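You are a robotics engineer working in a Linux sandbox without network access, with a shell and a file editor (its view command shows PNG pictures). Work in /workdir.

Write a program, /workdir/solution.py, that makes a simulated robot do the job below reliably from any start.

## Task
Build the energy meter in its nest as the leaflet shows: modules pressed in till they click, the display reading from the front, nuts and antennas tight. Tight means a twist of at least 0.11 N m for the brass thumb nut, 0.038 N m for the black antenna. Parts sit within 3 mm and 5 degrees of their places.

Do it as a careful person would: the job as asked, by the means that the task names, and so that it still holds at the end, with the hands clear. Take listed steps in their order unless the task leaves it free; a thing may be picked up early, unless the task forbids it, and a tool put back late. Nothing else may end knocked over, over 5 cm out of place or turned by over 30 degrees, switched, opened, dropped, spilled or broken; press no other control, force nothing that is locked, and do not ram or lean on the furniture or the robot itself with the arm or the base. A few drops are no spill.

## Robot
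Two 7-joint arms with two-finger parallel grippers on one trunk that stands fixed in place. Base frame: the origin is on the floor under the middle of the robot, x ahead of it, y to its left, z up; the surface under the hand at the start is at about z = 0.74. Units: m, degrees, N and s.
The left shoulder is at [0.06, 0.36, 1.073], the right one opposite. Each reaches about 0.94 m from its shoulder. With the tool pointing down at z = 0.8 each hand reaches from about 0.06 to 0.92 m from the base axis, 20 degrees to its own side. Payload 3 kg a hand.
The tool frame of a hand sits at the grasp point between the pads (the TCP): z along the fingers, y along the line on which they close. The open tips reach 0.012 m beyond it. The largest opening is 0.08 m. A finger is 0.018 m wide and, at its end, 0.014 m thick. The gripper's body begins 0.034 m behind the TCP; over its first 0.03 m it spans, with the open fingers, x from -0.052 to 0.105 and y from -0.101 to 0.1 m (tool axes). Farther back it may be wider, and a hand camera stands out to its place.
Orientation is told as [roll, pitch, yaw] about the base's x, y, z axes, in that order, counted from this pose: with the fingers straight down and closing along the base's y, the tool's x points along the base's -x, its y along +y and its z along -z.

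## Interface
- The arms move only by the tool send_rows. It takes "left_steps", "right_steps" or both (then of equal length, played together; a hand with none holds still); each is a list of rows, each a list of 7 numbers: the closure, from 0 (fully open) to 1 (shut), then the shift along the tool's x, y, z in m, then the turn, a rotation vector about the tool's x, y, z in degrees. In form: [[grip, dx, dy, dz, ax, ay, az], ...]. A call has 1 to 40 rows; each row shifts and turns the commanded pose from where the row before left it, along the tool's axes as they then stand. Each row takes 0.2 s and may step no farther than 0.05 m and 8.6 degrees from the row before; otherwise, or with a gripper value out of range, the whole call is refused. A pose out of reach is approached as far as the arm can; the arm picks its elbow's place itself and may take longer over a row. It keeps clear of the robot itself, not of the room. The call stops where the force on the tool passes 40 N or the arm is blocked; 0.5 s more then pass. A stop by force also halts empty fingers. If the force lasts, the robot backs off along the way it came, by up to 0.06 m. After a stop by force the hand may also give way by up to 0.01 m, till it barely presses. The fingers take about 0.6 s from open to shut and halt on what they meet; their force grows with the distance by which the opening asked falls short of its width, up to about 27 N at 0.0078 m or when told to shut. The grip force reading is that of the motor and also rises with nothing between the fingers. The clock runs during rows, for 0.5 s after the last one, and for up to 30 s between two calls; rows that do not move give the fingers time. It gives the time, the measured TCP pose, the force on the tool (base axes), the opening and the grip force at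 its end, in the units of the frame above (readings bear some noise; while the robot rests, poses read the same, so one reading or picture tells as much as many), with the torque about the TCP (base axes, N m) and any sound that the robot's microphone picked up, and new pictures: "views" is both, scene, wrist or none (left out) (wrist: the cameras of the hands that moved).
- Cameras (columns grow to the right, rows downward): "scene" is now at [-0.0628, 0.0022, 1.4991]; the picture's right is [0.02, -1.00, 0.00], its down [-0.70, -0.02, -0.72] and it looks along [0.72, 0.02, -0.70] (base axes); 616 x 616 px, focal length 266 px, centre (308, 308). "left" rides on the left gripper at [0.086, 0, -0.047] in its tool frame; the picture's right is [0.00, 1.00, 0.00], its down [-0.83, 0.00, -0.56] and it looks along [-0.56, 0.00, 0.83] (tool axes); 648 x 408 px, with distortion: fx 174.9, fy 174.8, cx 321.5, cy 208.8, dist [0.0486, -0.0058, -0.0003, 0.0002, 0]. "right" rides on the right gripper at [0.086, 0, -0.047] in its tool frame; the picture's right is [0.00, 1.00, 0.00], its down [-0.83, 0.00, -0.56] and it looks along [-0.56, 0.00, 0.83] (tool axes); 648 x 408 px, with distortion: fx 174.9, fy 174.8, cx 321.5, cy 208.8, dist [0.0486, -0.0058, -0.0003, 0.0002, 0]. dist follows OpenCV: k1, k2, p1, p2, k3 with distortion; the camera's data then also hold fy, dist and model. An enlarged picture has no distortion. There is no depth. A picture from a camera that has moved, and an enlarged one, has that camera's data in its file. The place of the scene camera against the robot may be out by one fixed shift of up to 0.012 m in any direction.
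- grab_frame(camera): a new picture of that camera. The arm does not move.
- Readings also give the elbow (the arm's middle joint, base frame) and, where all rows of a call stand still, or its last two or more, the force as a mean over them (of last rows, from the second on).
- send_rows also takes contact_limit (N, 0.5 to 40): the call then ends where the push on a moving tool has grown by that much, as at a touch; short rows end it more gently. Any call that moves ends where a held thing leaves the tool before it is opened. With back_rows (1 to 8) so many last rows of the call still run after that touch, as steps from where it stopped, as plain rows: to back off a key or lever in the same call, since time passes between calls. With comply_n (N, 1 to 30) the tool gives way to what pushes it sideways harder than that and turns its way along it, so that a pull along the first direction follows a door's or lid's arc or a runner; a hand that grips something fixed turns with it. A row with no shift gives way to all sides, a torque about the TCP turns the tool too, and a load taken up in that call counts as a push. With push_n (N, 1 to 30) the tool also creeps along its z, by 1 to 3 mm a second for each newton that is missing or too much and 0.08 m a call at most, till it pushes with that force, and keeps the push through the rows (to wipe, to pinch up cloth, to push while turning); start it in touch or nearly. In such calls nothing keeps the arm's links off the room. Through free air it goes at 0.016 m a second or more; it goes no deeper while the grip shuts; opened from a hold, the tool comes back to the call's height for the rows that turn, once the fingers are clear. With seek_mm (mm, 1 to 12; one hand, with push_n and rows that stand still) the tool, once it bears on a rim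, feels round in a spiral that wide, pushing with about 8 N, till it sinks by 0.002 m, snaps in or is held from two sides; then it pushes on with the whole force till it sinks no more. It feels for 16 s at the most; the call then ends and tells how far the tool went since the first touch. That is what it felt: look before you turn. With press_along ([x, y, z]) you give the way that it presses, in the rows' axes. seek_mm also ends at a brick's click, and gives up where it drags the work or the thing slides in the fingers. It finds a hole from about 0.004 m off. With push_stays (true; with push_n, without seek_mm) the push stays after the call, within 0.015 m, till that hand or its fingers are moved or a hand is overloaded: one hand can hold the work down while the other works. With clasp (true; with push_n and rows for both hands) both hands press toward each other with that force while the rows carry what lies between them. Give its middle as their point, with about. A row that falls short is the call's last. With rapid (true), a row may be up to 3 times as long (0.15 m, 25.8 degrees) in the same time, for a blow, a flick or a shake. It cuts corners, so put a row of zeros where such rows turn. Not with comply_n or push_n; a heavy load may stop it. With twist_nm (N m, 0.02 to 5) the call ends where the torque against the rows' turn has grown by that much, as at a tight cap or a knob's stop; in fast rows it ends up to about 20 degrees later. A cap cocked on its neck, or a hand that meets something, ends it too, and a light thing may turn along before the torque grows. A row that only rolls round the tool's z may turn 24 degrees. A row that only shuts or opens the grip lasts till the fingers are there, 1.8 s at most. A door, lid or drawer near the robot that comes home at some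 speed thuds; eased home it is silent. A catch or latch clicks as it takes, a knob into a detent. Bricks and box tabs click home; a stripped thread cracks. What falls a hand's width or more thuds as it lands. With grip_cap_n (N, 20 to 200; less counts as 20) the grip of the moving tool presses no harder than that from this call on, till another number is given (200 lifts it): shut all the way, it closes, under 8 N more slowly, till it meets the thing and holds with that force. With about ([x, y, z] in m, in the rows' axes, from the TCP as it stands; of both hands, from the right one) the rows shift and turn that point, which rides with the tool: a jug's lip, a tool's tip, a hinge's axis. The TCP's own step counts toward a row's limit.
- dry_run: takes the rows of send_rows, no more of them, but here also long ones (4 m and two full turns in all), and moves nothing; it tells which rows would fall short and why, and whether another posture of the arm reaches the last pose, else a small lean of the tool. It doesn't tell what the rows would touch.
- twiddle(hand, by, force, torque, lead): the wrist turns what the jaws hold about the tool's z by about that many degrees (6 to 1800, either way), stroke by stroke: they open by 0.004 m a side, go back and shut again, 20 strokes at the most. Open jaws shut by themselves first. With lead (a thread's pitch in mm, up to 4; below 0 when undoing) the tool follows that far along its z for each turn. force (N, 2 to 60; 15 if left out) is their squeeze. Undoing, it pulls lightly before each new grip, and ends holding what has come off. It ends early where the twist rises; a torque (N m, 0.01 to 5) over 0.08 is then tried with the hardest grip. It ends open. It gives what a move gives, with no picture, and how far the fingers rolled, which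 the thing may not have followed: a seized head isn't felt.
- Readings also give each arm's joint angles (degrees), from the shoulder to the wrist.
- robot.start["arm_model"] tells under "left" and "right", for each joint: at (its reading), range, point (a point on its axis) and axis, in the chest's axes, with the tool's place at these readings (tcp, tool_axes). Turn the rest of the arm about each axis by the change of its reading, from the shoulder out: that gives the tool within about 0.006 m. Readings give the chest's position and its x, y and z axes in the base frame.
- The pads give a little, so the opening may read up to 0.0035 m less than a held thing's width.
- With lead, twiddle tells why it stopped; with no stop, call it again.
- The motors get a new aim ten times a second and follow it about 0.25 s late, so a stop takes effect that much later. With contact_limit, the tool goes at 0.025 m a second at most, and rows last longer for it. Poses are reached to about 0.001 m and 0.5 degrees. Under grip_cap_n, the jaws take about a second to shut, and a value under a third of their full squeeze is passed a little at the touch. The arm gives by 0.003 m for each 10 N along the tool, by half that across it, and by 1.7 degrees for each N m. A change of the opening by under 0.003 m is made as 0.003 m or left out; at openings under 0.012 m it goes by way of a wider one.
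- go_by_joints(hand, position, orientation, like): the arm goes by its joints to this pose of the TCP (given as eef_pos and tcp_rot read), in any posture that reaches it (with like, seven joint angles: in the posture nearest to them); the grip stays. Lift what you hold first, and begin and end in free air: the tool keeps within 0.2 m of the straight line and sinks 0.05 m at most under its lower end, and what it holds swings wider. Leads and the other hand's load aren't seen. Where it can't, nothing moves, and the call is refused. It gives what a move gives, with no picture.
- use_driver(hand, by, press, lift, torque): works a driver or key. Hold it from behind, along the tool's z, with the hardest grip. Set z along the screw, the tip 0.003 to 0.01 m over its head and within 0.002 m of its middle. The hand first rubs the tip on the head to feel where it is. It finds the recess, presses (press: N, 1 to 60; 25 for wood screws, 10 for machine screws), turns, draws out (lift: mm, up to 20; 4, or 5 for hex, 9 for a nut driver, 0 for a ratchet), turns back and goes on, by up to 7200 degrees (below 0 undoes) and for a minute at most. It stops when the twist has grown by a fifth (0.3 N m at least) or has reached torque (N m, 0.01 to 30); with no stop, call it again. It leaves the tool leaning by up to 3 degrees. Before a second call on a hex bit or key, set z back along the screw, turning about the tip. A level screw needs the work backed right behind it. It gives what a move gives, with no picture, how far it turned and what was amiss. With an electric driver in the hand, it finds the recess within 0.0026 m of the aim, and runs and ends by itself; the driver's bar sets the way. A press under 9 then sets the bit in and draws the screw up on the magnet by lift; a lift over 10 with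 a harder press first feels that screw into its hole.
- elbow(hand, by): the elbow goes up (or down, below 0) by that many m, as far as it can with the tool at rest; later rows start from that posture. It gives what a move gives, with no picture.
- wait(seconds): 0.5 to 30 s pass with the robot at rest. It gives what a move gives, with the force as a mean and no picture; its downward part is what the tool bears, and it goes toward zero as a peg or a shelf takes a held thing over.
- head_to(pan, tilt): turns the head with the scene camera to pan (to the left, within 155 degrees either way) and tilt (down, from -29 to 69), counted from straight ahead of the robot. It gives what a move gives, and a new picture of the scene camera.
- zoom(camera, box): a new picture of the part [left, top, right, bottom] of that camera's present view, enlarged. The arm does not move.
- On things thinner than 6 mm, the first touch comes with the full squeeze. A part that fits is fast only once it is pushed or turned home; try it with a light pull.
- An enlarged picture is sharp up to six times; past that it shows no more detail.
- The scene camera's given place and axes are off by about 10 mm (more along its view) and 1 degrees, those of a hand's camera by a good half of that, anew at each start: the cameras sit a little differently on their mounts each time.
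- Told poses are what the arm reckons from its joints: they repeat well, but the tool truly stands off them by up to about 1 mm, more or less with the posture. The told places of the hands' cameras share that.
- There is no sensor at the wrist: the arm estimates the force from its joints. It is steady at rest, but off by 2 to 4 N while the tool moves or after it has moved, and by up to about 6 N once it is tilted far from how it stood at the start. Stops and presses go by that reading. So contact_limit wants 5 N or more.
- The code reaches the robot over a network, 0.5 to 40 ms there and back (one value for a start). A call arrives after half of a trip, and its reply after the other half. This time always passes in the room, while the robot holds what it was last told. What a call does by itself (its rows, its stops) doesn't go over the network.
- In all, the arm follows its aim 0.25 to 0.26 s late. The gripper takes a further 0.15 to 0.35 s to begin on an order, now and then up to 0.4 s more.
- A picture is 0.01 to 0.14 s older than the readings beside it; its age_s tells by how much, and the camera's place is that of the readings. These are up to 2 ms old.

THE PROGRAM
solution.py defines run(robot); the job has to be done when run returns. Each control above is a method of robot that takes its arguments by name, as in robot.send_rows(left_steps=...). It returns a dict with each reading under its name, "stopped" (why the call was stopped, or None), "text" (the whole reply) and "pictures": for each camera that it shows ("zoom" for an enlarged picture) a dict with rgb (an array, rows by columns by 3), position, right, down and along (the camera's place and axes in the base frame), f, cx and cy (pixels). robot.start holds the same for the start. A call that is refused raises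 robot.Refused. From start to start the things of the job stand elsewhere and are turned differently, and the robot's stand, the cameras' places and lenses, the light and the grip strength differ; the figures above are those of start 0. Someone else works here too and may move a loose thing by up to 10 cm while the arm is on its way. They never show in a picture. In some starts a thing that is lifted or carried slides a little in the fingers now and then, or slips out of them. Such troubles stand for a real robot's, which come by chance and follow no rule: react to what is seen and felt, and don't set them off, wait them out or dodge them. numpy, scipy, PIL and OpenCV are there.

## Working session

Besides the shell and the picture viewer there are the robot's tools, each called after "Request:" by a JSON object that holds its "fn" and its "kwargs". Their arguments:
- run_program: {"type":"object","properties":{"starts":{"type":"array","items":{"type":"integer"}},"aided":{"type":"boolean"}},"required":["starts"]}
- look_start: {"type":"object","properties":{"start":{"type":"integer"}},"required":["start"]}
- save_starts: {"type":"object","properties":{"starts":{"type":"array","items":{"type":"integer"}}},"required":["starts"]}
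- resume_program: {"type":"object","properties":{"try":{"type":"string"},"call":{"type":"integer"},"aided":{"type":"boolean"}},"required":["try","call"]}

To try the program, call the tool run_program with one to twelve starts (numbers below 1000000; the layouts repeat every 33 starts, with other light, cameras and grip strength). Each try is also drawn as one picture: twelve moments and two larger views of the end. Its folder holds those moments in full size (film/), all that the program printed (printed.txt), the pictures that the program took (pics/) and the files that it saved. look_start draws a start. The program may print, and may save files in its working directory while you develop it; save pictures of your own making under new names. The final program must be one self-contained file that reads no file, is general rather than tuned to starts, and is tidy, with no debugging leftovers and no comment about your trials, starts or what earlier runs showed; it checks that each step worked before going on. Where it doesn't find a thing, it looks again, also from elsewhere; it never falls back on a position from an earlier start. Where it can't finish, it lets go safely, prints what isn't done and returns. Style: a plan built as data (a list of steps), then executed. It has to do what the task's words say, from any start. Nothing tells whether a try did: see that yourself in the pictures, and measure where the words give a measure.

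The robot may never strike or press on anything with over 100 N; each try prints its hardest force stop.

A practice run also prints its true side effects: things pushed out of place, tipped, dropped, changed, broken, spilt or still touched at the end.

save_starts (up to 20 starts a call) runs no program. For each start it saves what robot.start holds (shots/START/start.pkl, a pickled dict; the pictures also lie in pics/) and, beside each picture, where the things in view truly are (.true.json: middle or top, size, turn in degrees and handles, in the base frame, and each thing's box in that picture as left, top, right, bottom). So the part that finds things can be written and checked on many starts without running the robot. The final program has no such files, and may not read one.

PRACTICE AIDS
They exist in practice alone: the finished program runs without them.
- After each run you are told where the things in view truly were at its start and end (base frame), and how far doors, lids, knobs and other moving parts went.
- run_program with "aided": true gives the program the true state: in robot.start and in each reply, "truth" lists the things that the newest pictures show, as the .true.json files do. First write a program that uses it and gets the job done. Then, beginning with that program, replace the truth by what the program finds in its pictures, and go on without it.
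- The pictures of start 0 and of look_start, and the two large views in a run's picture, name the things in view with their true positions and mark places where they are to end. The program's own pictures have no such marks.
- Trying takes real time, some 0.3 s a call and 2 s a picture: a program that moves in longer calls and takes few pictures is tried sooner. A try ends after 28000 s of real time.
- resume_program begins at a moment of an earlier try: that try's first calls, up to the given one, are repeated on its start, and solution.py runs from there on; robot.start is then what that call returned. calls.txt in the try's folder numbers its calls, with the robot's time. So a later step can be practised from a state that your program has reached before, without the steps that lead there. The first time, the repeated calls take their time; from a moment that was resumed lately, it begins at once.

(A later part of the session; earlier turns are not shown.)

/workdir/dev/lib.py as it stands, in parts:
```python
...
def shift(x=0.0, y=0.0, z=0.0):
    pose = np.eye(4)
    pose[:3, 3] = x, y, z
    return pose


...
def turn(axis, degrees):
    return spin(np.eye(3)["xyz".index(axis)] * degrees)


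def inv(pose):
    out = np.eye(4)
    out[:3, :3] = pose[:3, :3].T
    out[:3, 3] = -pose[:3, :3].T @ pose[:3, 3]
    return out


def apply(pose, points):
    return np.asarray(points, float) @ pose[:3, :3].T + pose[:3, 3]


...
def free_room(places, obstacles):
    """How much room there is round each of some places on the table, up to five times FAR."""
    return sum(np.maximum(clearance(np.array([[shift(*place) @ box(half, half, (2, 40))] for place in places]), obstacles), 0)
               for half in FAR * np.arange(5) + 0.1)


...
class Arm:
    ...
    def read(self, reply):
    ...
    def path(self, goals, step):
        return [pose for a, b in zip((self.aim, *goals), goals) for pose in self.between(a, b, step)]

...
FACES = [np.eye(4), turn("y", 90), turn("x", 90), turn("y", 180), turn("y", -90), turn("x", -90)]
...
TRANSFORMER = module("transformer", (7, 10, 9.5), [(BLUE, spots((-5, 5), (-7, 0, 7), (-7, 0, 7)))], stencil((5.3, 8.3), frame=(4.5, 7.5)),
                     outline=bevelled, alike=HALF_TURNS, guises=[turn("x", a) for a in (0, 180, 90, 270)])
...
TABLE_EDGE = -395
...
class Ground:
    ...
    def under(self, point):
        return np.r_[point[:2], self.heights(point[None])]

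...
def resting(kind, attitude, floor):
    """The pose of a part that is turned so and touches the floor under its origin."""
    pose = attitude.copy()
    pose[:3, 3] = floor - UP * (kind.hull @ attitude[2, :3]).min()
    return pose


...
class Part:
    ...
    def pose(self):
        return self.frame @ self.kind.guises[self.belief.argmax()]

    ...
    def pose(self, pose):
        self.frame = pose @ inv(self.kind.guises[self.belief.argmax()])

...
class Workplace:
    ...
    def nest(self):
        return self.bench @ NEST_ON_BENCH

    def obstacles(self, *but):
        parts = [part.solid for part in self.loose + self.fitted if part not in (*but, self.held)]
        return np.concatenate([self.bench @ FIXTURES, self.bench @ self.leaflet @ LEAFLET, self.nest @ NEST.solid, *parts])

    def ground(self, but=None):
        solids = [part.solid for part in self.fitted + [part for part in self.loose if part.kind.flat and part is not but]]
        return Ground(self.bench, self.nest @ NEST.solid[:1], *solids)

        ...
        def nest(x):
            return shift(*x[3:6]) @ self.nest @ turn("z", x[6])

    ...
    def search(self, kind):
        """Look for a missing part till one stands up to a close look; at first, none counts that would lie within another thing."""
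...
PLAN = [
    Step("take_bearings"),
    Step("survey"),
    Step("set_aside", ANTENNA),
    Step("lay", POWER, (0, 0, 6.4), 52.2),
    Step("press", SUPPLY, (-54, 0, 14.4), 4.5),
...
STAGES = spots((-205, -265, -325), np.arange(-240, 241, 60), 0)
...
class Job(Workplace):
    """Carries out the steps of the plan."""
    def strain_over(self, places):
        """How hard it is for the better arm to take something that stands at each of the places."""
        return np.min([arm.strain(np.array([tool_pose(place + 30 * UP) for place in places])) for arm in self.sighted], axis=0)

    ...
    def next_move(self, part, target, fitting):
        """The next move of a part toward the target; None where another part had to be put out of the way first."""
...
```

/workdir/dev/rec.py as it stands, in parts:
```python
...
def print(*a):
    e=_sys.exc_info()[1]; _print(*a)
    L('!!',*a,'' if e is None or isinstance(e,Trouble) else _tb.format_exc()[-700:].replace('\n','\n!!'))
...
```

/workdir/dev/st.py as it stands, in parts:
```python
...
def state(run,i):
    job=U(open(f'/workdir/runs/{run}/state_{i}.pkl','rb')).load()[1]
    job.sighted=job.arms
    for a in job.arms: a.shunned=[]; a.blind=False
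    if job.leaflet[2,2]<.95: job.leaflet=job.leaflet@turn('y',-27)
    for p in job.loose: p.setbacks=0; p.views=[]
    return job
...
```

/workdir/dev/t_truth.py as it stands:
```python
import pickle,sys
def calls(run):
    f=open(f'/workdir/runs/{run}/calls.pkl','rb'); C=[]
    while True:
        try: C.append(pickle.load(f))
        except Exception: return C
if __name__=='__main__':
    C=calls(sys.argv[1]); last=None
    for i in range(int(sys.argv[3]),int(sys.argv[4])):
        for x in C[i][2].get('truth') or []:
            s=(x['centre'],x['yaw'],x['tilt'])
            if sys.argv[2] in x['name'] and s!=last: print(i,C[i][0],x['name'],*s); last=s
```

```bash
cd /workdir/dev; cat rec.py; cat t_slips.py | head -40
```

```text
# ---- dev recorder
import pickle as _pk, sys as _sys, time as _time, traceback as _tb, os as _os, functools as _ft
np.set_printoptions(precision=2,suppress=True,linewidth=200)
_log=open('log.txt','w',buffering=1); _t0=_time.time(); _R=[None]
_print=print
def L(*a): _print('%4d %4.0fs'%(_R[0].n if _R[0] else 0,_time.time()-_t0),*a,file=_log)
def D(T): return f'{T[:3,3].round(1)} y{heading(T):.1f} t{angle(T[:3,2],UP):.1f}'
def DT(T): return f'{T[:3,3].round(1)} {tool_angles(T).round(1)}'
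_LIMIT=@END@; _ts=[_time.time()]
class _Out(BaseException): pass
class Rec:
    def __init__(s,robot):
        s._r=robot; s.start=robot.start; s.Refused=robot.Refused; s.n=0; s.f=open('calls.pkl','wb'); s.k=0; _R[0]=s
        _pk.dump(('start',{},s._slim(robot.start)),s.f)
    def _slim(s,r):
        r=dict(r); r['pictures']={k:{a:b for a,b in p.items() if a!='rgb'} for k,p in (r.get('pictures') or {}).items()}; return r
    def __getattr__(s,name):
        def call(**kw):
            s.n+=1
            if _time.time()>_LIMIT or _time.time()-_ts[0]>1800: L('!! TIME'); raise _Out()
            r=getattr(s._r,name)(**kw); _pk.dump((name,kw,s._slim(r)),s.f); s.f.flush()
            h=kw.get('hand') or ('left' if 'left_steps' in kw else 'right' if 'right_steps' in kw else None)
            odd=[l for l in r['text'].split('\n') if l and not l.startswith(('clock','left_','right_','left joints','right joints','chest','head pan','truth'))]
            opts={k:v for k,v in kw.items() if not k.endswith('_steps')}
            if name=='dry_run':
                if 'short' in r['text']: L('   . dry',r['text'][:230])
            elif name=='elbow': L('   . elbow',h,r[h+'_joint angles'])
            elif name!='zoom' and h and (odd or opts and opts!={'contact_limit':9} or r['stopped']):
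                L('   .',name,opts,np.array(r[h+'_eef_pos'])*1000,'F',r[h+'_contact_force'],'gap %.1f'%(r[h+'_finger_gap']*1000),'|'.join(odd).replace('the force on the tool changed by as much as was asked','touch').split('; the commanded')[0][:500])
            elif name=='wait' and odd: L('   . wait','|'.join(odd)[:300])
            return r
        return call
def keep(name,view,**more):
    d={k:v for k,v in vars(view).items() if k in ('pose','f','centre','screen','tool')}
    d['rgb']=cv2.imencode('.jpg',np.clip(view.rgb*200,0,255).round().astype(np.uint8),[1,97,cv2.IMWRITE_JPEG_SAMPLING_FACTOR,0x111111])[1]; d['white']=200; d.update(more); _pk.dump(d,open(name+'.view','wb'))
def _nm(v):
    if not hasattr(v,'name'): v.name='v%04d'%_R[0].n; _R[0].k+=1; v.name+='' if not _os.path.exists(v.name+'.view') else '_%d'%_R[0].k; keep(v.name,v)
    return v.name
_fits=open('fits.pkl','wb')
def _rec(tag,kind,views,pose,**more):
    _pk.dump(dict(tag=tag,kind=kind,views=[_nm(v) for v in views],pose=pose,n=_R[0].n,screens=[v.screen.astype('f4') for v in views],**more),_fits); _fits.flush()
def _wrap(owner,name,after):
    f=owner[name] if isinstance(owner,dict) else getattr(owner,name)
    @_ft.wraps(f)
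    def g(*a,**k):
        t=_time.time(); r=f(*a,**k); after(r,_time.time()-t,*a,**k); return r
    if isinstance(owner,dict): owner[name]=g
    else: setattr(owner,name,g)
_G=globals(); _KINDS={k:v for k,v in _G.items() if isinstance(v,Kind)}; _KINDS['PLATED']=MARKED[TRANSFORMER]
_se=seen_edges
def seen_edges(edges):
    f=_se(edges); f.kind=([n for n,k in _KINDS.items() if k.edges is edges]+['BENCH'])[0]; return f
def _kn(kind): return [n for n,k in _KINDS.items() if k is kind][0]
def _fp(r,t,views,edges_in,prior,*a,**k):
    who=_sys._getframe(2).f_code.co_name
    if who in ('locate','refine','fitted','<genexpr>'): return
    kind=getattr(edges_in,'kind',None); ax=k.get('axes',a[2] if len(a)>2 else np.eye(4))
    L('  fit',who,kind,'%.2f'%r.share,D(r.pose),'moved',(r.pose-prior)[:3,3]@ax[:3,:3],rotvec(r.pose@inv(prior))@ax[:3,:3]); _rec(who,kind,views,r.pose,prior=prior,share=r.share)
_wrap(_G,'fit_pose',_fp)
_wrap(_G,'locate',lambda r,t,kind,view,ground,place,reach: (L('  locate',kind.name,'%.2f'%r.share,D(r.pose),'off',r.pose[:3,3]-place),_rec('locate',_kn(kind),[view],r.pose,place=place,bench=ground.bench,share=r.share)))
_wrap(_G,'refine',lambda r,t,kind,view,pose: (L('  '+_sys._getframe(2).f_code.co_name[:8].replace('look_aga','refine'),kind.name,'%.2f'%r.share,D(r.pose),'moved',(r.pose-pose)[:3,3]),_rec('refine',_kn(kind),[view],r.pose,prior=pose,share=r.share)))
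_wrap(_G,'detect',lambda r,t,kind,view,ground,*a: (L('  detect',kind.name,'%.0fs'%t,' '.join('%.2f'%f.share for f in r[:STOCK[kind]+2])),[_rec('detect',_kn(kind),[view],f.pose,bench=ground.bench,share=f.share) for f in r[:STOCK[kind]]]))
_wrap(_G,'plan_move',lambda m,t,*a: L('  plan %.0fs'%t,m.arm.name,DT(a[2]@m.grasp),'>',DT(m.goal@m.grasp),'w',m.width,'last',m.last,'cost %.1f'%m.cost))
_wrap(Part,'read_mark',lambda r,t,p,*v: p.kind.mark is not None and L('  mark',p.belief))
_wrap(_G,'triangulate',lambda r,t,kind,views,pose: (L('  TRI',kind.name,len(views),'%.2f'%r.share,D(r.pose),'moved',(r.pose-pose)[:3,3],'%.0fs'%t),_rec('tri',_kn(kind),views,r.pose,prior=pose,share=r.share)))
class _P(_pk.Pickler):
    def persistent_id(s,o): return _kn(o) if isinstance(o,Kind) else 'robot' if isinstance(o,Rec) else None
class _U(_pk.Unpickler):
    def persistent_load(s,i): return _R[0] if i=='robot' else _KINDS[i]
    def find_class(s,m,n): return _G[n] if n in ('Job','Arm','Camera','Part','Move') else super().find_class(m,n)
def _plain(o):
    if isinstance(o,(Job,Arm,Camera,Part,Move)): return o
def snap(job,tag):
    import types
    mod=_sys.modules.setdefault(__name__,types.ModuleType(__name__))
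    for n in ('Job','Arm','Camera','Part','Move'): setattr(mod,n,_G[n])
    for c in [job.head]+[a.camera for a in job.arms]: c.lens={k:v for k,v in c.lens.items() if k!='rgb'}
    for p in job.loose+job.fitted: p.views=[]
    for a in job.arms: a.reply=_R[0]._slim(a.reply)
    with open(f'state_{tag}.pkl','wb') as f: _P(f).dump((_R[0].n,job))
    L('SNAP',tag,'call',_R[0].n,'rss',__import__('resource').getrusage(0).ru_maxrss//1024,'cpu %.0f'%_time.process_time())
def unsnap(path):
    n,job=_U(open(path,'rb')).load(); _R[0].n=n
    for p in job.loose+job.fitted: p.setbacks=0; p.views=[]
    for a in job.arms: a.blind=getattr(a,'blind',False)
    job.sighted=[a for a in job.arms if not a.blind]
    for a in job.arms: a.read(_R[0].start); a.aim=a.pose.copy(); a.shunned=[]; a.straighten()
    return job

_wrap(_G,'held_pose',lambda r,t,kind,v,q: (L('  hold',kind.name,'%.2f'%r.share,D(r.pose),'moved',(r.pose-q)[:3,3]@v.tool[:3,:3],rotvec(r.pose@inv(q))@v.tool[:3,:3]),_rec('hold',_kn(kind),[v],r.pose,prior=q,share=r.share)))
_wrap(_G,'plan_stroke',lambda r,t,arm,g,s,floor,stroke,ob: L('  STROKE',arm.name,DT(r[1]),floor,r[0]))
_wrap(_G,'plan_rough_move',lambda m,t,*a: L('  rough',*([m.arm.name,DT(a[2]@m.grasp),'cost %.1f'%m.cost] if m else [])))
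_wrap(Job,'find_mat',lambda r,t,*a: L('  mat',D(r)))
_wrap(Job,'find_nest',lambda r,t,*a: L('  nest',D(r[1]),'%.2f'%heading(r[1]),'tool',DT(r[0])))
_wrap(Job,'true_up',lambda r,t,*a: L('  trued',D(r),'%.2f'%heading(r)))
_wrap(_G,'least_squares',lambda r,t,*a,**k: L('  lsq',r.x,r.fun[3:]))
_wrap(Job,'align',lambda h,t,job,*a: (setattr(job,'home',h),L('  home',DT(h))))
_wrap(Arm,'push',lambda r,t,arm,*a,**k: L('  pushed',arm.pose[:3,3],arm.force,arm.clicked))
def print(*a):
    e=_sys.exc_info()[1]; _print(*a)
    L('!!',*a,'' if e is None or isinstance(e,Trouble) else _tb.format_exc()[-700:].replace('\n','\n!!'))
def steps(job,i0,i1):
    for i,step in list(enumerate(PLAN))[i0:i1]:
        snap(job,i); L('STEP',i,step); _ts[0]=_time.time()
        if not job.carry_out(step): L('!! GAVE UP',i); return False
    snap(job,min(i1,len(PLAN))); return True
# ---- forced drops
import random as _rnd
_chaos={'job':None,'when':lambda job:False}
_play=Arm.play
def _cplay(arm,poses,**o):
    job=_chaos['job']
    if job and job.held and arm is job.move.arm and not o and len(poses)>6 and arm.gap>3 and _chaos['when'](job):
        k=_rnd.randint(1,min(len(poses),38)-3); rows=arm.rows(poses[:k+3]); key=arm.name+'_steps'
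        for row in rows[key][-3:]: row[0]=max(0.,1-(arm.gap+24)/80)
        L('  FORCED DROP',job.held.kind.name,DT(poses[k+1])); arm.read(arm.robot.send_rows(**rows))
        if not arm.reply['stopped']: arm.read(arm.robot.send_rows(**{key:[[rows[key][-1][0]]+6*[0.]]*3}))
        arm.read(arm.robot.send_rows(**{key:[[1.]+6*[0.]]*4})); arm.aim=arm.pose.copy(); arm.reply['stopped']='forced drop'
        return arm.reply
    return _play(arm,poses,**o)
Arm.play=_cplay
_STARTS={0:(0.6337,0.217),1:(0.573,0.2665),2:(0.6663,0.1604),3:(0.5159,0.2024),4:(0.6534,0.1611),5:(0.5992,0.2106),6:(0.602,0.1874),7:(0.4847,0.2525),8:(0.4778,0.0849),9:(0.5661,0.2012),10:(0.5723,0.1833),11:(0.5516,0.1627),12:(0.5715,0.1259),13:(0.4815,0.0575),14:(0.5508,0.2697),15:(0.5257,0.1451),16:(0.627,0.1709),17:(0.6403,0.2524),18:(0.5977,0.2405),19:(0.4078,0.0486)}
def which(robot): return ([n for n,p in _STARTS.items() if np.allclose(robot.start['left_eef_pos'][:2],p,atol=0.0015)]+[None])[0]
def truths(job,name):
    r=job.head.robot.grab_frame(camera='scene')
    L('  TRUTH',[((np.array(x['centre'])*1000).round().tolist(),x['yaw'],x['tilt']) for x in r.get('truth') or [] if name in x['name']])
from t_truth import *
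import numpy as np,glob
for run in sys.argv[1:]:
    C=calls(run)
    for i,(n,kw,r) in enumerate(C):
        if 'left the tool' in str(r.get('stopped')):
            h='left' if 'left_steps' in kw else 'right'; p=np.array(r[h+'_eef_pos'])
            j=max(j for j in range(i) if C[j][0]=='send_rows' and h+'_steps' in C[j][1] and C[j][1][h+'_steps'][0][0]>.99 and C[j-1][2].get(h+'_finger_gap',0)>C[j][2][h+'_finger_gap']+.003)
            g=np.array(C[j][2][h+'_eef_pos']); print(run,i,'t since grip %.1f'%(r['clock']-C[j][2]['clock']),'grip at',g,C[j][2][h+'_tcp_rot'],'gap',C[j][2][h+'_finger_gap'],'stop at',p,r[h+'_tcp_rot'],r.get('heard'))
            old=[x for k in range(j-12,j+1) for x in C[k][2].get('truth') or [] if np.linalg.norm(np.array(x['centre'])-g)<0.045]
            if not old: continue
            x=min(old,key=lambda x:np.linalg.norm(np.array(x['centre'])-g)); print('    was',x['name'],x['centre'],x['yaw'],x['tilt'])
            new={(str(y['centre']),y['yaw'],y['tilt']) for k in range(i+4,i+14) for y in C[k][2].get('truth') or [] if y['name']==x['name'] and np.linalg.norm(np.array(y['centre'])-p)<0.17}
            print('    now',new)
```

```bash
cd /workdir/dev; cat > t_slip2.py <<'E'
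from t_truth import *
import numpy as np,glob,re,os
from scipy.spatial.transform import Rotation
for d in sorted(glob.glob('/workdir/runs/0[2-3]*')):
    run=os.path.basename(d)
    if not os.path.exists(d+'/calls.pkl') or not os.path.exists(d+'/log.txt'): continue
    log=open(d+'/log.txt').read().split('\n')
    if not any('left the tool' in l for l in log): continue
    try: C=calls(run)
    except Exception as e: continue
    n0=None
    for i,(n,kw,r) in enumerate(C):
        if 'left the tool' in str(r.get('stopped')):
            h='left' if 'left_steps' in kw else 'right'; p=np.array(r[h+'_eef_pos'])*1000
            z=Rotation.from_euler('xyz',r[h+'_tcp_rot'],degrees=True).apply([0,0,-1])
            # the log line
            ks=[k for k,l in enumerate(log) if 'left the tool' in l and '!!' in l and l.split()[0].isdigit()]
            off=int(log[0].split()[0]) if log[0].split()[0].isdigit() else 0
            k=[k for k in ks if abs(int(log[k].split()[0])-off-i)<=1]
            if not k: continue
            k=k[0]; forced=any('FORCED' in l for l in log[k-3:k])
            kind=log[k].split('!!')[1].split(':')[0].strip()
            nxt=''
            for l in log[k+1:k+200]:
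                m=re.search(r'(locate|TRI) ([a-z ]+?) (\d )?(\d\.\d\d) \[\s*([-\d.]+)\s+([-\d.]+)\s+([-\d.]+)\s*\]',l)
                if m and float(m[4])>.4:
                    q=np.array([float(m[j]) for j in (5,6,7)]); nxt=f'{m[2]} {m[4]} d={(q-p).round(0)} |{np.hypot(*(q-p)[:2]):.0f}|'; break
            print(run,i,kind,'F' if forced else '',p.round(0),'z',z.round(1),r.get('heard') or '',nxt)
E
./p t_slip2.py
```

```text
022_start5 474 lay spacer  [626. -37. 855.] z [-0. -0. -1.] thud spacer 0.76 d=[  6. -50. -95.] |50|
022_start8 204 press transformer  [426. 150. 782.] z [-0.1 -0.1 -1. ]  transformer 0.66 d=[ -1. -24. -35.] |24|
022_start8 332 press transformer  [528.  64. 833.] z [ 0.  0. -1.]  transformer 0.83 d=[-42.  11. -84.] |43|
023_start0 279 cycle thumb nut  [317. -70. 780.] z [ 0. -0. -1.]  thumb nut 0.52 d=[  2.   0. -34.] |2|
023_start0 990 cycle thumb nut  [327. -65. 842.] z [-0.4 -0.2 -0.9] thud thumb nut 0.83 d=[-10.  -5. -96.] |11|
023_start0 1167 cycle thumb nut  [656. 115. 788.] z [ 0.  0. -1.]  thumb nut 0.64 d=[  2.  -1. -34.] |2|
023_start5 319 press transformer  [449.  35. 838.] z [-0.2  0.1 -1. ]  transformer 0.82 d=[  3. -27. -91.] |27|
023_start5 479 press transformer  [345. -61. 793.] z [-0.4 -0.3 -0.9]  transformer 0.68 d=[-31. -41. -44.] |52|
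023_start5 780 lay cover  [470. 241. 792.] z [-0.1 -0.1 -1. ]  cover 0.65 d=[ -2.   1. -29.] |2|
023_start5 837 lay cover  [492. 103. 824.] z [-0.  0. -1.]  cover 0.64 d=[-17.  24. -61.] |29|
023_start6 571 lay spacer  [ 375. -140.  781.] z [-0.4 -0.  -0.9]  spacer 0.77 d=[ -8.  -2. -35.] |8|
024_start0 204 cycle thumb nut  [ 324. -128.  791.] z [-0.5  0.  -0.9]  thumb nut 0.45 d=[-41. -68. -42.] |79|
024_start0 367 cycle thumb nut  [643.  50. 801.] z [-0.   0.4 -0.9]  thumb nut 0.84 d=[  1.  -1. -38.] |1|
024_start11 1110 screw thumb nut  [ 606. -130.  851.] z [-0. -0. -1.]  thumb nut 0.74 d=[-12. -42. -96.] |44|
024_start17 202 press transformer  [ 638. -135.  838.] z [-0.4  0.4 -0.8]  transformer 0.79 d=[  4.  -4. -80.] |6|
024_start19 537 press transformer  [399. -22. 795.] z [-0.2  0.5 -0.8]  transformer 0.76 d=[ 24.  49. -45.] |55|
024_start19 908 lay cover  [537.  88. 837.] z [-0. -0. -1.]  cover 0.67 d=[-13.  53. -73.] |54|
025_start21 1005 screw thumb nut  [435. -75. 793.] z [-0.5 -0.3 -0.8]  thumb nut 0.49 d=[ 32. -28. -44.] |43|
025_start21 1062 screw thumb nut  [620. -32. 857.] z [ 0.  0. -1.]  thumb nut 0.77 d=[ -25.   -6. -103.] |26|
025_start22 205 press transformer  [701.  50. 816.] z [ 0.1  0.  -1. ]  transformer 0.42 d=[  0.  -7. -61.] |7|
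025_start22 269 press transformer  [339. 161. 795.] z [-0.8 -0.  -0.6]  transformer 0.62 d=[ -16. -117.  -48.] |118|
025_start22 1102 screw thumb nut  [464.  98. 857.] z [-0.  0. -1.] thud thumb nut 0.76 d=[ -12.   -2. -111.] |12|
025_start23 127 lay power board  [766. 214. 837.] z [-0. -0. -1.]  power board 0.58 d=[ 17.   8. -78.] |19|
025_start23 520 press transformer  [495. -14. 806.] z [-0.2  0.1 -1. ]  transformer 0.70 d=[ -6.  -6. -56.] |9|
025_start23 765 lay spacer  [ 497. -182.  811.] z [-0.5 -0.1 -0.9]  spacer 0.45 d=[ 36. -26. -65.] |44|
025_start23 825 lay spacer  [441. -70. 811.] z [-0.8 -0.  -0.6]  spacer 0.51 d=[-31.  35. -66.] |47|
025_start26 746 press display  [ 662. -155.  853.] z [-0. -0. -1.]  display 0.84 d=[  0.  -5. -98.] |5|
029_start0 645 press transformer  [437.  56. 796.] z [ 0.4 -0.5 -0.8]  transformer 0.75 d=[ -1. -56. -46.] |56|
029_start0 788 press transformer  [511.  23. 847.] z [-0.  0. -1.]  transformer 0.77 d=[-41.  19. -97.] |45|
029_start27 232 press transformer  [742. -48. 852.] z [ 0.2  0.  -1. ]  transformer 0.49 d=[ 24.  -9. -97.] |26|
029_start27 666 lay spacer  [505. -85. 936.] z [-0.1 -0.1 -1. ] thud spacer 0.45 d=[  58.  -75. -183.] |95|
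029_start27 1090 screw thumb nut  [440. 108. 792.] z [-0.2 -0.3 -0.9]  thumb nut 0.59 d=[ 59.  80. -44.] |99|
029_start36 587 lay spacer  [383.  30. 862.] z [ 0.  0. -1.]  spacer 0.83 d=[  -2.    0. -111.] |2|
029_start38 239 press transformer  [371. -13. 794.] z [ 0.6  0.1 -0.8]  transformer 0.69 d=[-30.  -2. -47.] |31|
029_start40 240 press transformer  [429. -77. 805.] z [ 0. -0. -1.]  transformer 0.54 d=[ 30.  -5. -56.] |30|
029_start40 310 press transformer  [ 558. -105.  810.] z [-0.  -0.1 -1. ]  transformer 0.51 d=[ 42. -10. -55.] |43|
029_start40 795 lay spacer  [ 554. -134.  797.] z [-0.4 -0.2 -0.9]  spacer 0.47 d=[ 42.   1. -44.] |42|
029_start40 908 lay logic board  [526. 433. 791.] z [ 0. -0. -1.]  
030_start0 670 lay logic board  [589. 203. 855.] z [-0.   0.1 -1. ]  logic board 0.53 d=[ -19.   -2. -102.] |20|
030_start0 702 lay logic board  [548.  36. 845.] z [ 0.  0. -1.]  logic board 0.51 d=[ -3.  37. -80.] |37|
030_start0 989 screw thumb nut  [ 561. -268.  791.] z [ 0.  0. -1.]  thumb nut 0.79 d=[ -2.  -1. -36.] |2|
030_start41 249 press transformer  [371.  -1. 810.] z [ 0.2 -0.8 -0.6]  transformer 0.77 d=[-14.  59. -63.] |61|
030_start43 584 press transformer  [ 563. -202.  855.] z [ 0. -0. -1.]  transformer 0.61 d=[  27.   -9. -100.] |29|
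030_start43 607 press transformer  [ 602. -212.  844.] z [-0.6  0.  -0.8]  transformer 0.63 d=[-13.   2. -90.] |13|
030_start43 1145 screw thumb nut  [ 595. -129.  850.] z [ 0. -0. -1.] thud thumb nut 0.68 d=[ -2. -13. -96.] |13|
030_start47 354 press transformer  [380. -34. 809.] z [-0.7  0.1 -0.7] thud transformer 0.64 d=[  31. -152.  -64.] |155|
```

```bash
cd /workdir/dev; grep -h "!!\|FORCED\|force on the tool\|passed" ../runs/030_start0/log.txt | cut -c1-220; W=170 ./lq 030_start0 660 775
```

```text
 434 1418s    . send_rows {} [ 330.5 -135.9  763.8] F [-0.8, -1.6, -0.5] gap 23.2 stops so far: 1, the hardest at 40 N|stopped in row 1 (right hand): the force on the tool passed its limit at 40 N (the readings are from 
 670 1932s !! lay logic board: the left arm was stopped: stopped in row 5 (left hand): the held thing left the tool; the commanded pose is now the measured one 
 702 1994s !! lay logic board: the right arm was stopped: stopped in row 17 (right hand): the held thing left the tool; the commanded pose is now the measured one 
 739 2057s   FORCED DROP lay logic board 6
 742 2062s !! lay logic board: the logic board has slipped from the fingers 
 803 2175s   FORCED DROP press display 0
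 806 2180s !! press display: the display has slipped from the fingers 
 989 4106s !! screw thumb nut: the right arm was stopped: stopped in row 5 (right hand): the held thing left the tool; the commanded pose is now the measured one 
1128 5699s   FORCED DROP screw antenna 0
1131 5703s !! screw antenna: the antenna has slipped from the fingers 
661  {} [590.4 204.7 811.3] gap 18.8 stops so far: 1, the hardest at 40 N
662  wait stops so far: 1, the hardest at 40 N
663 refine logic board 0.54 [599.2 211.2 755.3] y32.6 t4.5 
664  {} [590.4 204.6 807.8] gap 18.8 stops so far: 1, the hardest at 40 N
665  cl9 [590.2 204.6 770.6] gap 18.8 stops so far: 1, the hardest at 40 N
666  wait stops so far: 1, the hardest at 40 N
667  {} [590 204.6 770.6] gap 11.8 stops so far: 1, the hardest at 40 N
668  {} [589.9 204.3 795.5] gap 11.8 stops so far: 1, the hardest at 40 N
670  {} [589.1 202.6 855.4] gap 0 stops so far: 1, the hardest at 40 N|r5 the held thing left the tool
670 !! lay logic board: the left arm was stopped: r5 the held thing left the tool; 
671  wait stops so far: 1, the hardest at 40 N
672  {} [589.2 202.2 860.3] gap 0 stops so far: 1, the hardest at 40 N
674  {} [617.2 -42.9 925.7] gap 0 stops so far: 1, the hardest at 40 N
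675  wait stops so far: 1, the hardest at 40 N
676 slid_hom logic board -0.25 [638.9 -13.7 788.9] y-93.3 t0.7 
676 slid_hom logic board -0.36 [624.8 -34.5 815.6] y-93 t0 
678  {} [561.5 202.3 1011 ] gap 0 stops so far: 1, the hardest at 40 N
679  wait stops so far: 1, the hardest at 40 N
680 detect logic board 2s 0.56
682  {} [571.8 209.3 918.6] gap 0 stops so far: 1, the hardest at 40 N
684  wait stops so far: 1, the hardest at 40 N
685 locate_b logic board 0.53 [569.6 201 753.5] y30.5 t5.2 
685 locate logic board 0.53 [569.6 201 753.5] y30.5 t5.2 
685 plan 0s right [587.3 212.1 768 ] [-149.5 4.6 -2.5] > [644.6 -32.2 801.7] [89.9 0 -0 ] w 26.4 last True cost 2.3
687  {} [399.8 455.4 1000.1] gap 0 stops so far: 1, the hardest at 40 N
692  {} [583.7 213 805.9] gap 32.5 stops so far: 1, the hardest at 40 N
693  {} [587.2 211 808.4] gap 32.5 stops so far: 1, the hardest at 40 N
694  wait stops so far: 1, the hardest at 40 N
695 refine logic board 0.59 [569.5 202.4 754 ] y30.4 t4.8 
696  {} [587 213 805] gap 32.5 stops so far: 1, the hardest at 40 N
697  cl9 [587.5 213.1 768 ] gap 32.5 stops so far: 1, the hardest at 40 N
698  wait stops so far: 1, the hardest at 40 N
699  {} [587.5 213 768 ] gap 25.2 stops so far: 1, the hardest at 40 N
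700  {} [586.7 213.4 793.5] gap 25.2 stops so far: 1, the hardest at 40 N
702  {} [548.5 36.4 844.8] gap 0 stops so far: 1, the hardest at 40 N|r17 the held thing left the tool
702 !! lay logic board: the right arm was stopped: r17 the held thing left the tool; 
703  wait stops so far: 1, the hardest at 40 N
704  {} [548.6 36.1 859.6] gap 0 stops so far: 1, the hardest at 40 N
706  {} [677.2 -38 925.8] gap 0 stops so far: 1, the hardest at 40 N
707  wait stops so far: 1, the hardest at 40 N
708 slid_hom logic board -0.17 [647 -8.7 788.7] y-90.7 t0.1 
708 slid_hom logic board -0.41 [669.2 16.3 815.5] y-87.8 t0.2 
710  {} [521.9 36.3 1028.5] gap 0 stops so far: 1, the hardest at 40 N
711  wait stops so far: 1, the hardest at 40 N
712 detect logic board 2s 0.37
714  {} [579.4 45.5 902.6] gap 0 stops so far: 1, the hardest at 40 N
715  wait stops so far: 1, the hardest at 40 N
716 locate_b logic board 0.51 [545.1 73.4 765.2] y-50.9 t18.5 
716 locate logic board 0.51 [545.1 73.4 765.2] y-50.9 t18.5 
716 plan 0s right [517.2 113.8 772.3] [129.1 6 -17.6] > [644.7 37.8 801.7] [89.9 0 0 ] w 30.4 last True cost 2.4
720  {} [516.7 114.1 811.4] gap 37 stops so far: 1, the hardest at 40 N
721  wait stops so far: 1, the hardest at 40 N
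722 refine logic board 0.63 [545.4 73.3 765.3] y-51 t18.4 
723  {} [517.7 114.1 809.7] gap 37 stops so far: 1, the hardest at 40 N
724  cl9 [517.6 113.6 772.8] gap 37 stops so far: 1, the hardest at 40 N
725  wait stops so far: 1, the hardest at 40 N
726  {} [517.6 113.6 772.8] gap 29.4 stops so far: 1, the hardest at 40 N
727  {} [517.2 114.7 797.6] gap 29.4 stops so far: 1, the hardest at 40 N
729  {} [534.4 37.9 849.3] gap 29.4 stops so far: 1, the hardest at 40 N
730  wait stops so far: 1, the hardest at 40 N
731 hold logic board 0.90 [534.1 -9.8 835.9] y-89.9 t0.4 
734  {} [644.9 38.4 834.8] gap 29.4 stops so far: 1, the hardest at 40 N
735  wait stops so far: 1, the hardest at 40 N
736 hold logic board 0.92 [644.7 -10.2 821.6] y-90.2 t0.6 
737  {} [644.7 38.4 833.3] gap 29.4 stops so far: 1, the hardest at 40 N
738  wait stops so far: 1, the hardest at 40 N
738 home [644.5 38.3 802.4] [90 -0.2 -0.3]
739  {} [650.4 38.7 835.6] gap 29.4 stops so far: 1, the hardest at 40 N
739 FORCED DROP lay logic board 6
740  {} [650.5 38.7 836.7] gap 49.3 stops so far: 1, the hardest at 40 N
741  {} [650.2 38.5 848.3] gap 49.3 stops so far: 1, the hardest at 40 N
742  {} [650.2 38.4 848.3] gap 0 stops so far: 1, the hardest at 40 N
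742 !! lay logic board: the logic board has slipped from the fingers 
743  wait stops so far: 1, the hardest at 40 N
744  {} [650.4 38.4 859.5] gap 0 stops so far: 1, the hardest at 40 N
746  {} [681.9 11.4 926.1] gap 0 stops so far: 1, the hardest at 40 N
747  wait stops so far: 1, the hardest at 40 N
748 slid_hom logic board -0.27 [638 -18 789.6] y-92.5 t0.2 
748 slid_hom logic board 0.55 [650.6 -8.3 815.9] y-90.2 t0.2 
748 plan 0s right [650.7 6.8 823.7] [89.8 0.2 -0.1] > [644.6 4.8 796.7] [89.9 0 0 ] w 56 last True cost 1
752  {} [650.2 6.5 862.8] gap 62.7 stops so far: 1, the hardest at 40 N
753  wait stops so far: 1, the hardest at 40 N
754 refine logic board 0.56 [650.1 -9.3 816.1] y-90.3 t0.2 
755  {} [650 5.5 860.9] gap 62.7 stops so far: 1, the hardest at 40 N
756  cl9 [650 5.9 823.8] gap 62.7 stops so far: 1, the hardest at 40 N
757  wait stops so far: 1, the hardest at 40 N
758  {} [649.9 5.9 823.8] gap 54.9 stops so far: 1, the hardest at 40 N
759  {} [649.6 6 848.8] gap 54.9 stops so far: 1, the hardest at 40 N
761  {} [534.7 5 842.7] gap 54.9 stops so far: 1, the hardest at 40 N
762  wait stops so far: 1, the hardest at 40 N
763 hold logic board 0.91 [534.5 -10.5 834.9] y-90.1 t0.4 
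766  {} [645.2 4.6 829.1] gap 54.9 stops so far: 1, the hardest at 40 N
767  wait stops so far: 1, the hardest at 40 N
768 hold logic board 0.93 [644.8 -10.5 821.4] y-90 t0.3 
769  {} [643.7 5.7 826.7] gap 54.9 stops so far: 1, the hardest at 40 N
770  wait stops so far: 1, the hardest at 40 N
770 home [644.2 5.7 796.2] [89.8 0.1 0.6]
771  cl10 [644.1 5.9 817.3] gap 54.9 stops so far: 1, the hardest at 40 N
772  wait stops so far: 1, the hardest at 40 N
773 hold logic board 0.93 [643.9 -9.4 810 ] y-90.4 t0.2 
774  cl10 [645.1 6.3 796.9] gap 54.9 stops so far: 1, the hardest at 40 N
775  wait stops so far: 1, the hardest at 40 N
```

```bash
cd /workdir/dev; cat t_feas.py; grep -n "!!" ../runs/030_start43/log.txt | cut -c1-120; W=170 ./lq 030_start43 395 560
```

```text
import sys,time
from st import *
cv2.setNumThreads(1)
rng=np.random.default_rng(int(sys.argv[1])); N=int(sys.argv[2])
job=state('025_start27',3); rods=[p for p in job.loose if p.kind is ANTENNA]; B0=job.bench
class Did(Exception): pass
def did(w):
    def f(*a): raise Did(w)
    return f
job.put_aside=did('aside'); job.attempt=2
def fetch(rod,target,f): job.move=Move(job.arms[1],grasps_for(ANTENNA).poses[0],12,target,True,1); job.held=rod
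def travel(arm,goal): raise Did('rake' if list(routes(arm,goal,np.concatenate([HAND,fingers(12),inv(job.move.grasp)@ANTENNA.solid]),job.obstacles(),0)) else 'noroute')
job.fetch=fetch; job.travel=travel; job.check_hold=lambda:0; job.arms[1].settle=lambda:0; job.choose=lambda k:rods[0]
job.arms[1].aim=tool_pose((450,-200,900))
zones={'bin':lambda:(rng.uniform(-140,200),rng.uniform(-371,-358)),'strip':lambda:(rng.uniform(148,162),rng.uniform(-220,120)),'corr':lambda:(rng.uniform(145,270),rng.uniform(-360,-215))}
res={}
for i in range(N):
    job.held=None
    job.bench=shift(rng.choice([645,695]),rng.choice([-60,-10,40,90,140]),740); job.leaflet=shift(176,rng.uniform(-10,45),0)
    z=rng.choice(list(zones)); kind=(TRANSFORMER,TRANSFORMER,SPACER)[rng.integers(3)]
    rest=FACES[rng.choice([1,1,1,4,2,0,3])] if kind is TRANSFORMER else FACES[rng.choice([0,0,0,1])]
    job.loose=[]; g=job.ground(); p=apply(job.bench,(*zones[z](),0))
    pose=resting(kind,turn('z',rng.uniform(0,360))@rest,g.under(p))
    if clearance((raised(pose,0.3)@kind.solid)[None],job.obstacles())[0]<0: continue
    part=Part(kind,pose); job.loose=[part]; t=time.time()
    step=[s for s in PLAN if s.kind is kind][0]
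    try: m=job.next_move(part,job.nest@shift(*step.at),True); r='rough' if m.rough else 'ok' if m.cost<7 else 'dear'
    except Did as e: r=str(e)
    except Trouble as e: r='FAIL'
    res.setdefault((z,kind.name),{}).setdefault(r,0); res[z,kind.name][r]+=1
    if r in('FAIL','noroute'): print(r,z,kind.name,job.bench[:2,3],'leaflet %.0f'%job.leaflet[1,3],D(inv(job.bench)@pose),'%.0fs'%(time.time()-t),flush=True)
for k in sorted(res): print(str(k[0]),k[1],res[k])
86: 162  688s !! press supply module: the supply module has been moved 
218: 444 1487s !! press transformer: no hand gets at the transformer where it was 
236: 515 1613s !! press transformer: no transformer is to be seen 
280: 584 1786s !! press transformer: the right arm was stopped: stopped in row 23 (right hand): the held thing left the 
288: 607 1821s !! press transformer: the right arm was stopped: stopped in row 4 (right hand): the held thing left the t
544:1145 4950s !! screw thumb nut: the right arm was stopped: stopped in row 25 (right hand): the held thing left the to
395  cl7 [644.1 36.8 786.1] gap 19.2 
396  {'push_n': 28, 'seek_mm': 3} [643.3 37.6 785.4] gap 19.2 the left tool went since the first touch: [-0.0008, 0.0007, -0.001]|heard: snap|r3 it sank and bears again, 
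396 pushed [643.3 37.6 785.4] [2.3 1.3 -0.3] True
398 STEP 7 press transformer
405 locate transformer 0.68 [902.2 -262.2 746.1] y17.7 t90 
410 refine transformer 0.29 [903.1 -261.2 746.3] y-97 t90 
410 TRI transformer 2 0.40 [902.6 -261.7 746.5] y-80.3 t90 
414 refine transformer 0.77 [902.9 -262.1 745.6] y125.7 t90 
414 plan 0s left [893.7 -271.3 746.6] [-54.3 90 -80.7] > [645.3 13.4 785.5] [-89.9 0 0 ] w 20 last True cost inf
414 plan 0s left [893.7 -271.3 746.6] [-54.3 90 -80.7] > [645.3 13.4 785.5] [-89.9 0 0 ] w 20 last True cost inf
414 plan 0s left [902.9 -262.1 757.1] [-0 0 0] > [320.4 -141 757.1] [-165 0 0] w 27.5 last True cost inf
414 plan 0s left [902.9 -262.1 757.1] [-0 0 0] > [320.4 -81 757.1] [105 0 0] w 27.5 last True cost inf
414 plan 0s left [902.9 -262.1 757.1] [-0 0 0] > [320.5 -201 757.1] [-0 0 0] w 27.5 last True cost inf
414 plan 0s left [902.9 -262.1 757.1] [-0 0 0] > [380.4 -80.9 757.1] [-0 0 0] w 27.5 last True cost inf
414 plan 0s left [902.9 -262.1 757.1] [-0 0 0] > [380.4 -140.9 757.1] [-0 0 0] w 27.5 last True cost inf
414 plan 0s left [902.9 -262.1 757.1] [-0 0 0] > [440.4 -80.9 757.1] [-165 0 0] w 27.5 last True cost inf
414 rough
414 plan 0s left [902.9 -262.1 757.1] [-0 0 0] > [320.4 -141 757.1] [-165 0 0] w 27.5 last True cost inf
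414 plan 0s left [902.9 -262.1 757.1] [-0 0 0] > [320.4 -81 757.1] [105 0 0] w 27.5 last True cost inf
414 plan 0s left [902.9 -262.1 757.1] [-0 0 0] > [320.5 -201 757.1] [-0 0 0] w 27.5 last True cost inf
414 plan 0s left [902.9 -262.1 757.1] [-0 0 0] > [380.4 -80.9 757.1] [-0 0 0] w 27.5 last True cost inf
414 plan 0s left [902.9 -262.1 757.1] [-0 0 0] > [380.4 -140.9 757.1] [-0 0 0] w 27.5 last True cost inf
414 plan 0s left [902.9 -262.1 757.1] [-0 0 0] > [440.4 -80.9 757.1] [-165 0 0] w 27.5 last True cost inf
414 rough
418 locate antenna 0.63 [477.2 -200.6 777.2] y0 t0 
418 plan 0s right [477.2 -200.6 809.6] [-165.2 -0 -0 ] > [682.9 -262.1 881.6] [-0 0 0] w 11.8 last True cost 1.2
425 refine antenna 0.81 [476.4 -200.1 776.7] y119.8 t0 
432 hold antenna 0.84 [476.4 -199.7 802.1] y119.7 t0.1 
432 STROKE right [897.4 -253.5 807 ] [75 0 30] [902.9 -262.11 739.57] [-74 -0.09 -0 ]
435  cl8 [896.8 -252.4 807.5] gap 10.1 
436  cl8 [822.3 -252.1 807.1] gap 10.1 
441 hold antenna 0.88 [475.7 -199.4 797.6] y119.8 t0.3 
442  cl6 [476.5 -199.4 810.4] gap 10.1 
444 !! press transformer: no hand gets at the transformer where it was 
450 detect transformer 0s 0.57
454 locate transformer 0.27 [864.1 -281 749.4] y66.5 t90 
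458 TRI transformer 2 0.21 [865.9 -279.4 736.3] y-10.1 t82.6 
466 detect transformer 2s 0.81 0.66 0.65
470 detect transformer 0s 
474 detect transformer 0s 
478 detect transformer 1s 
485 detect transformer 1s 
491 detect transformer 0s 0.48
496 detect transformer 0s 
503 detect transformer 0s 0.24
507 detect transformer 0s 
511 detect transformer 1s 
515 detect transformer 0s 
515 !! press transformer: no transformer is to be seen 
525 detect transformer 2s 0.82 0.74 0.68
529 locate transformer 0.20 [862.7 -278.4 746.6] y43.6 t90 
533 TRI transformer 2 0.32 [864.3 -279.6 745.4] y-100.8 t87.1 
537 refine transformer 0.29 [866.1 -280 746.6] y-50.4 t90 
537 TRI transformer 3 0.29 [864.1 -279.1 746.6] y166.1 t90 
541 refine transformer 0.37 [864.6 -279.3 746.2] y8.1 t90 
541 TRI transformer 3 0.34 [864.3 -279.2 746.6] y107.2 t90 
545 refine transformer 0.51 [865 -279.4 746.6] y43.6 t90 
545 TRI transformer 3 0.35 [864.2 -279.1 746.6] y68.4 t90 
548 refine transformer 0.51 [864.2 -279.1 746.4] y-2.8 t90 
548 TRI transformer 3 0.37 [864.2 -279.1 746.6] y76 t90 
548 plan 0s left [869.3 -267.2 746.6] [-104 90 170.6] > [645.3 13.4 785.5] [-89.9 -0 0 ] w 20 last True cost inf
548 plan 0s left [869.3 -267.2 746.6] [-104 90 170.6] > [645.3 13.4 785.5] [-89.9 -0 0 ] w 20 last True cost inf
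548 plan 0s right [863.4 -279.3 759 ] [-75 0 -8] > [321 -140.5 759 ] [135 0 -8] w 27.5 last True cost 2.4
548 rough right [863.4 -279.3 759 ] [-75 -0 -8] cost 2.4
555 refine transformer 0.80 [863.3 -279.1 746.2] y-88.6 t90 
560 refine transformer 0.41 [864.4 -279.3 746.3] y33.6 t90 
560 TRI transformer 3 0.32 [864.2 -279.2 746.6] y125.1 t90 
```

```bash
cd /workdir/dev; W=260 ./lq 030_start0 415 450; grep -h "^ 434" ../runs/030_start0/log.txt; cat ov.py
```

```text
416 locate transformer 0.77 [319.2 -189.4 749.2] y166.2 t0 
416 plan 3s right [322 -178.1 760.9] [76.2 53 -0 ] > [329.4 -135.5 761.6] [150 -37 0] w 14 last False cost 5.5
422 refine transformer 0.95 [319.6 -189 749.5] y-13.8 t180 
432 hold transformer 0.71 [319.5 -130 766.8] y60.1 t93.8 
433  cl6 [330.6 -135.9 764.1] gap 13.2 r12 touch
434  {} [330.5 -135.9 763.8] gap 23.2 stops so far: 1, the hardest at 40 N|r1 the force on the tool passed its limit at 40 N (the readings are from after the stop)
435  {} [330.5 -135.8 789 ] gap 20.2 stops so far: 1, the hardest at 40 N
437  {} [402.4 -456 998.6] gap 20.2 stops so far: 1, the hardest at 40 N
440  {} [321 -130 823.3] gap 26.3 stops so far: 1, the hardest at 40 N
442  wait stops so far: 1, the hardest at 40 N
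443 locate transformer 0.55 [318.8 -131.7 750.1] y61.9 t90 
443 plan 1s right [309.9 -127 758.8] [151.9 53 0 ] > [327.1 -134.2 759.5] [150 -37 0] w 14 last False cost 3.6
445  {} [399.1 455.2 999.7] gap 26.3 stops so far: 1, the hardest at 40 N
449  {} [310 -127.4 799.5] gap 20.2 stops so far: 1, the hardest at 40 N
450  wait stops so far: 1, the hardest at 40 N
 434 1418s    . send_rows {} [ 330.5 -135.9  763.8] F [-0.8, -1.6, -0.5] gap 23.2 stops so far: 1, the hardest at 40 N|stopped in row 1 (right hand): the force on the tool passed its limit at 40 N (the readings are from after the stop)
"""ov.py RUN COLS SIZE sel...   sel: call numbers a-b, tag or KIND names (all must match); 'raw' = no dots, 'wide' = whole picture"""
from dv import *
def fits(run):
    f=open(f'/workdir/runs/{run}/fits.pkl','rb'); out=[]
    while True:
        try: out.append(pickle.load(f))
        except (EOFError,pickle.UnpicklingError): return out
def views(run,r):
    vs=[load(f'/workdir/runs/{run}/{n}.view') for n in r['views']]
    for v,s in zip(vs,r['screens']): v.screen=s.astype(float)
    return vs
def tile(v,k,pose,size,label,raw=False,margin=1.25):
    p=v.aimed_at(pose[:3,3],k.radius*margin,k.radius*margin*2/size); return upright(v,bgr(p) if raw else drawn(p,k,pose),label)
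if __name__=='__main__':
    sel=sys.argv[4:]; ims=[]; size=int(sys.argv[3])
    for run in sys.argv[1].split(','):
      for r in fits(run):
        rng=[s for s in sel if s[0].isdigit()]; tags=[s for s in sel if s.islower() and s not in('raw','wide','last')]; kinds=[s for s in sel if s.isupper()]
        if rng and not any(int(s.split('-')[0])<=r['n']<=int(s.split('-')[-1]) for s in rng): continue
        if tags and r['tag'] not in tags or kinds and r['kind'] not in kinds or r['kind'] in (None,'BENCH'): continue
        for v in views(run,r)[-1 if 'last' in sel else 0:]:
            k=getattr(lib,r['kind']); lab=f"{r['n']} {r['tag'][:6]} {r['share']:.2f}"
            ims.append(cv2.resize(upright(v,bgr(v) if 'raw' in sel else drawn(v,k,r['pose']),lab),None,fx=size/v.rgb.shape[1],fy=size/v.rgb.shape[1]) if 'wide' in sel else tile(v,k,r['pose'],size,lab,'raw' in sel))
    mont(ims,int(sys.argv[2]),rot=False); print(len(ims))
```

```bash
cd /workdir/dev; cat > t_stage.py <<'E'
import sys,time,glob,os
from st import *
cv2.setNumThreads(1)
rng=np.random.default_rng(1)
class Did(Exception): pass
def did(*a): raise Did()
def mk(w):
    def stages(self, part):
        places = apply(self.bench, STAGES)
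        room = free_room(places, self.obstacles(part)[2:])
        cost = np.linalg.norm(places - part.pose[:3, 3], axis=1) - 4 * room + 1000 * np.maximum(self.strain_over(places) - 0.8, 0) + w*np.maximum(150-(STAGES[:,0]-TABLE_EDGE),0)
        free = (room > part.kind.radius + (5 if part.kind.flat else 25)) & (STAGES[:, 0] - part.kind.radius > TABLE_EDGE)
        return [places[i] for i in np.argsort(cost) if free[i]]
    return stages
res={}
for d in sorted(glob.glob('/workdir/runs/030*'))[int(sys.argv[1])::2]:
    run=os.path.basename(d)
    for i in (5,7,8):
        if not os.path.exists(d+f'/state_{i}.pkl'): continue
        job=state(run,i); job.put_aside=did; job.rake=did; step=PLAN[i]
        parts=[p for p in job.loose if p.kind is step.kind]
        if not parts: continue
        part=parts[0]; rest=FACES[rng.choice([1,4,2,3])] if step.kind is TRANSFORMER else FACES[1]
        part.pose=resting(part.kind,turn('z',rng.uniform(0,360))@rest,job.ground().under(part.pose[:3,3]))
        out=[]
        for w in (0,3,6):
            Job.stages=mk(w); t=time.time()
            try:
                m=job.next_move(part,job.nest@shift(*step.at),True); b=apply(inv(job.bench),m.goal[:3,3])
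                out.append(f'{b[0]:.0f},{b[1]:.0f} {m.arm.name[0]} {"R" if m.rough else ""}{m.cost:.1f}'); res.setdefault(w,[]).append((b[0],m.cost))
            except (Did,Trouble): out.append('-')
        print(run,i,apply(inv(job.bench),part.pose[:3,3]).round(0)[:2],' | '.join(out),flush=True)
for w,r in res.items():
    r=np.array(r); print(w,[(x,int((abs(r[:,0]-x)<20).sum())) for x in (-205,-265,-325)],r[:,1].mean())
E
./p t_stage.py 0 > /tmp/a0 & ./p t_stage.py 1 > /tmp/a1; wait; cat /tmp/a0 /tmp/a1
```

```text
030_start0 5 [ -99. -365.] -325,-180 r R2.6 | -325,-180 r R2.6 | -205,-120 r R2.6
030_start0 7 [ -99. -365.] -325,-180 r R2.0 | -325,-180 r R2.0 | -205,-120 r R2.0
030_start0 8 [  67. -320.] -325,-120 r 5.9 | -325,-120 r 5.9 | -265,120 r 5.8
030_start4 5 [  85. -321.] -205,-180 r 5.1 | -205,-180 r 5.1 | -205,-180 r 5.1
030_start4 7 [ 226. -251.] -205,-180 r 6.0 | -205,-180 r 6.0 | -205,-180 r 6.0
030_start4 8 [ -19. -339.] -205,-180 r 6.1 | -205,-180 r 6.1 | -205,-180 r 6.1
030_start43 5 [158. -47.] -325,-180 r 4.7 | -265,-120 r 4.7 | -265,-120 r 4.7
030_start43 7 [ 256. -298.] -325,-180 r R3.2 | -265,-120 r R3.1 | -205,-120 r R3.0
030_start43 8 [-108. -342.] -265,-120 r 5.9 | -265,-120 r 5.9 | -265,-120 r 5.9
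030_start45 5 [ 236. -303.] - | - | -
030_start45 7 [ 236. -303.] - | - | -
030_start45 8 [ 96. -81.] -265,-60 r 5.2 | -205,-60 r 5.1 | -205,-60 r 5.1
030_start47 5 [ 117. -200.] -265,-180 r 5.5 | -265,-180 r 5.5 | -265,-180 r 5.5
030_start65 5 [  -3. -209.] -325,120 r 5.1 | -265,-120 r 5.2 | -205,180 r 5.3
030_start65 7 [ -34. -358.] -325,-120 r 5.0 | -265,-120 r 5.0 | -265,-120 r 5.0
030_start65 8 [   5. -313.] -325,180 r 5.4 | -265,180 r 5.5 | -205,180 r 5.4
0 [(-205, 3), (-265, 3), (-325, 8)] 4.828117707340823
3 [(-205, 4), (-265, 7), (-325, 3)] 4.834630503414672
6 [(-205, 9), (-265, 5), (-325, 0)] 4.834201462345424
030_start2 5 [  -9. -343.] -265,-120 r 5.4 | -265,-120 r 5.4 | -265,-120 r 5.4
030_start2 7 [ -70. -365.] -325,-120 r R2.2 | -205,-120 r R2.2 | -205,-120 r R2.2
030_start2 8 [  22. -290.] -205,-120 r 5.8 | -265,-60 r 5.8 | -205,-120 r 5.8
030_start41 5 [-197. -317.] -325,60 r 5.4 | -265,60 r 5.2 | -205,-120 r 5.3
030_start41 7 [-197. -317.] -325,60 r 5.5 | -265,60 r 5.4 | -205,-60 r 5.5
030_start41 8 [  44. -316.] -265,60 r 5.8 | -205,-120 r 5.8 | -205,-60 r 5.8
030_start44 5 [110. -66.] -325,-120 r 4.7 | -265,-60 r 4.6 | -265,-120 r 4.6
030_start44 7 [  37. -359.] -325,-120 r 5.1 | -325,-180 r 5.3 | -265,-120 r 5.1
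030_start44 8 [ 113. -328.] -325,-120 r 5.8 | -265,-120 r 5.8 | -265,-120 r 5.8
030_start46 5 [ 236. -215.] - | - | -
030_start46 7 [ 236. -215.] - | - | -
030_start46 8 [  20. -332.] -325,-60 r 5.8 | -205,-60 r 5.7 | -205,-60 r 5.7
030_start48 5 [-197. -204.] -205,-120 r 5.4 | -205,-120 r 5.4 | -205,-120 r 5.4
030_start48 7 [ 172. -266.] -205,-120 r 5.6 | -205,-60 r 5.6 | -205,-60 r 5.6
030_start48 8 [ 115. -331.] -265,-120 r 5.3 | -265,-120 r 5.3 | -265,-120 r 5.3
030_start73 5 [ 200. -253.] -325,-240 r 5.9 | -325,-240 r 5.9 | -325,-240 r 5.9
030_start73 7 [-107. -359.] -265,-60 r 7.2 | -265,-60 r 7.2 | -265,-60 r 7.2
030_start73 8 [-225. -163.] -205,-180 r 5.1 | -205,-180 r 5.1 | -205,-180 r 5.1
0 [(-205, 4), (-265, 4), (-325, 8)] 5.381170225854954
3 [(-205, 6), (-265, 8), (-325, 2)] 5.361952813662986
6 [(-205, 9), (-265, 6), (-325, 1)] 5.359119630075487
```

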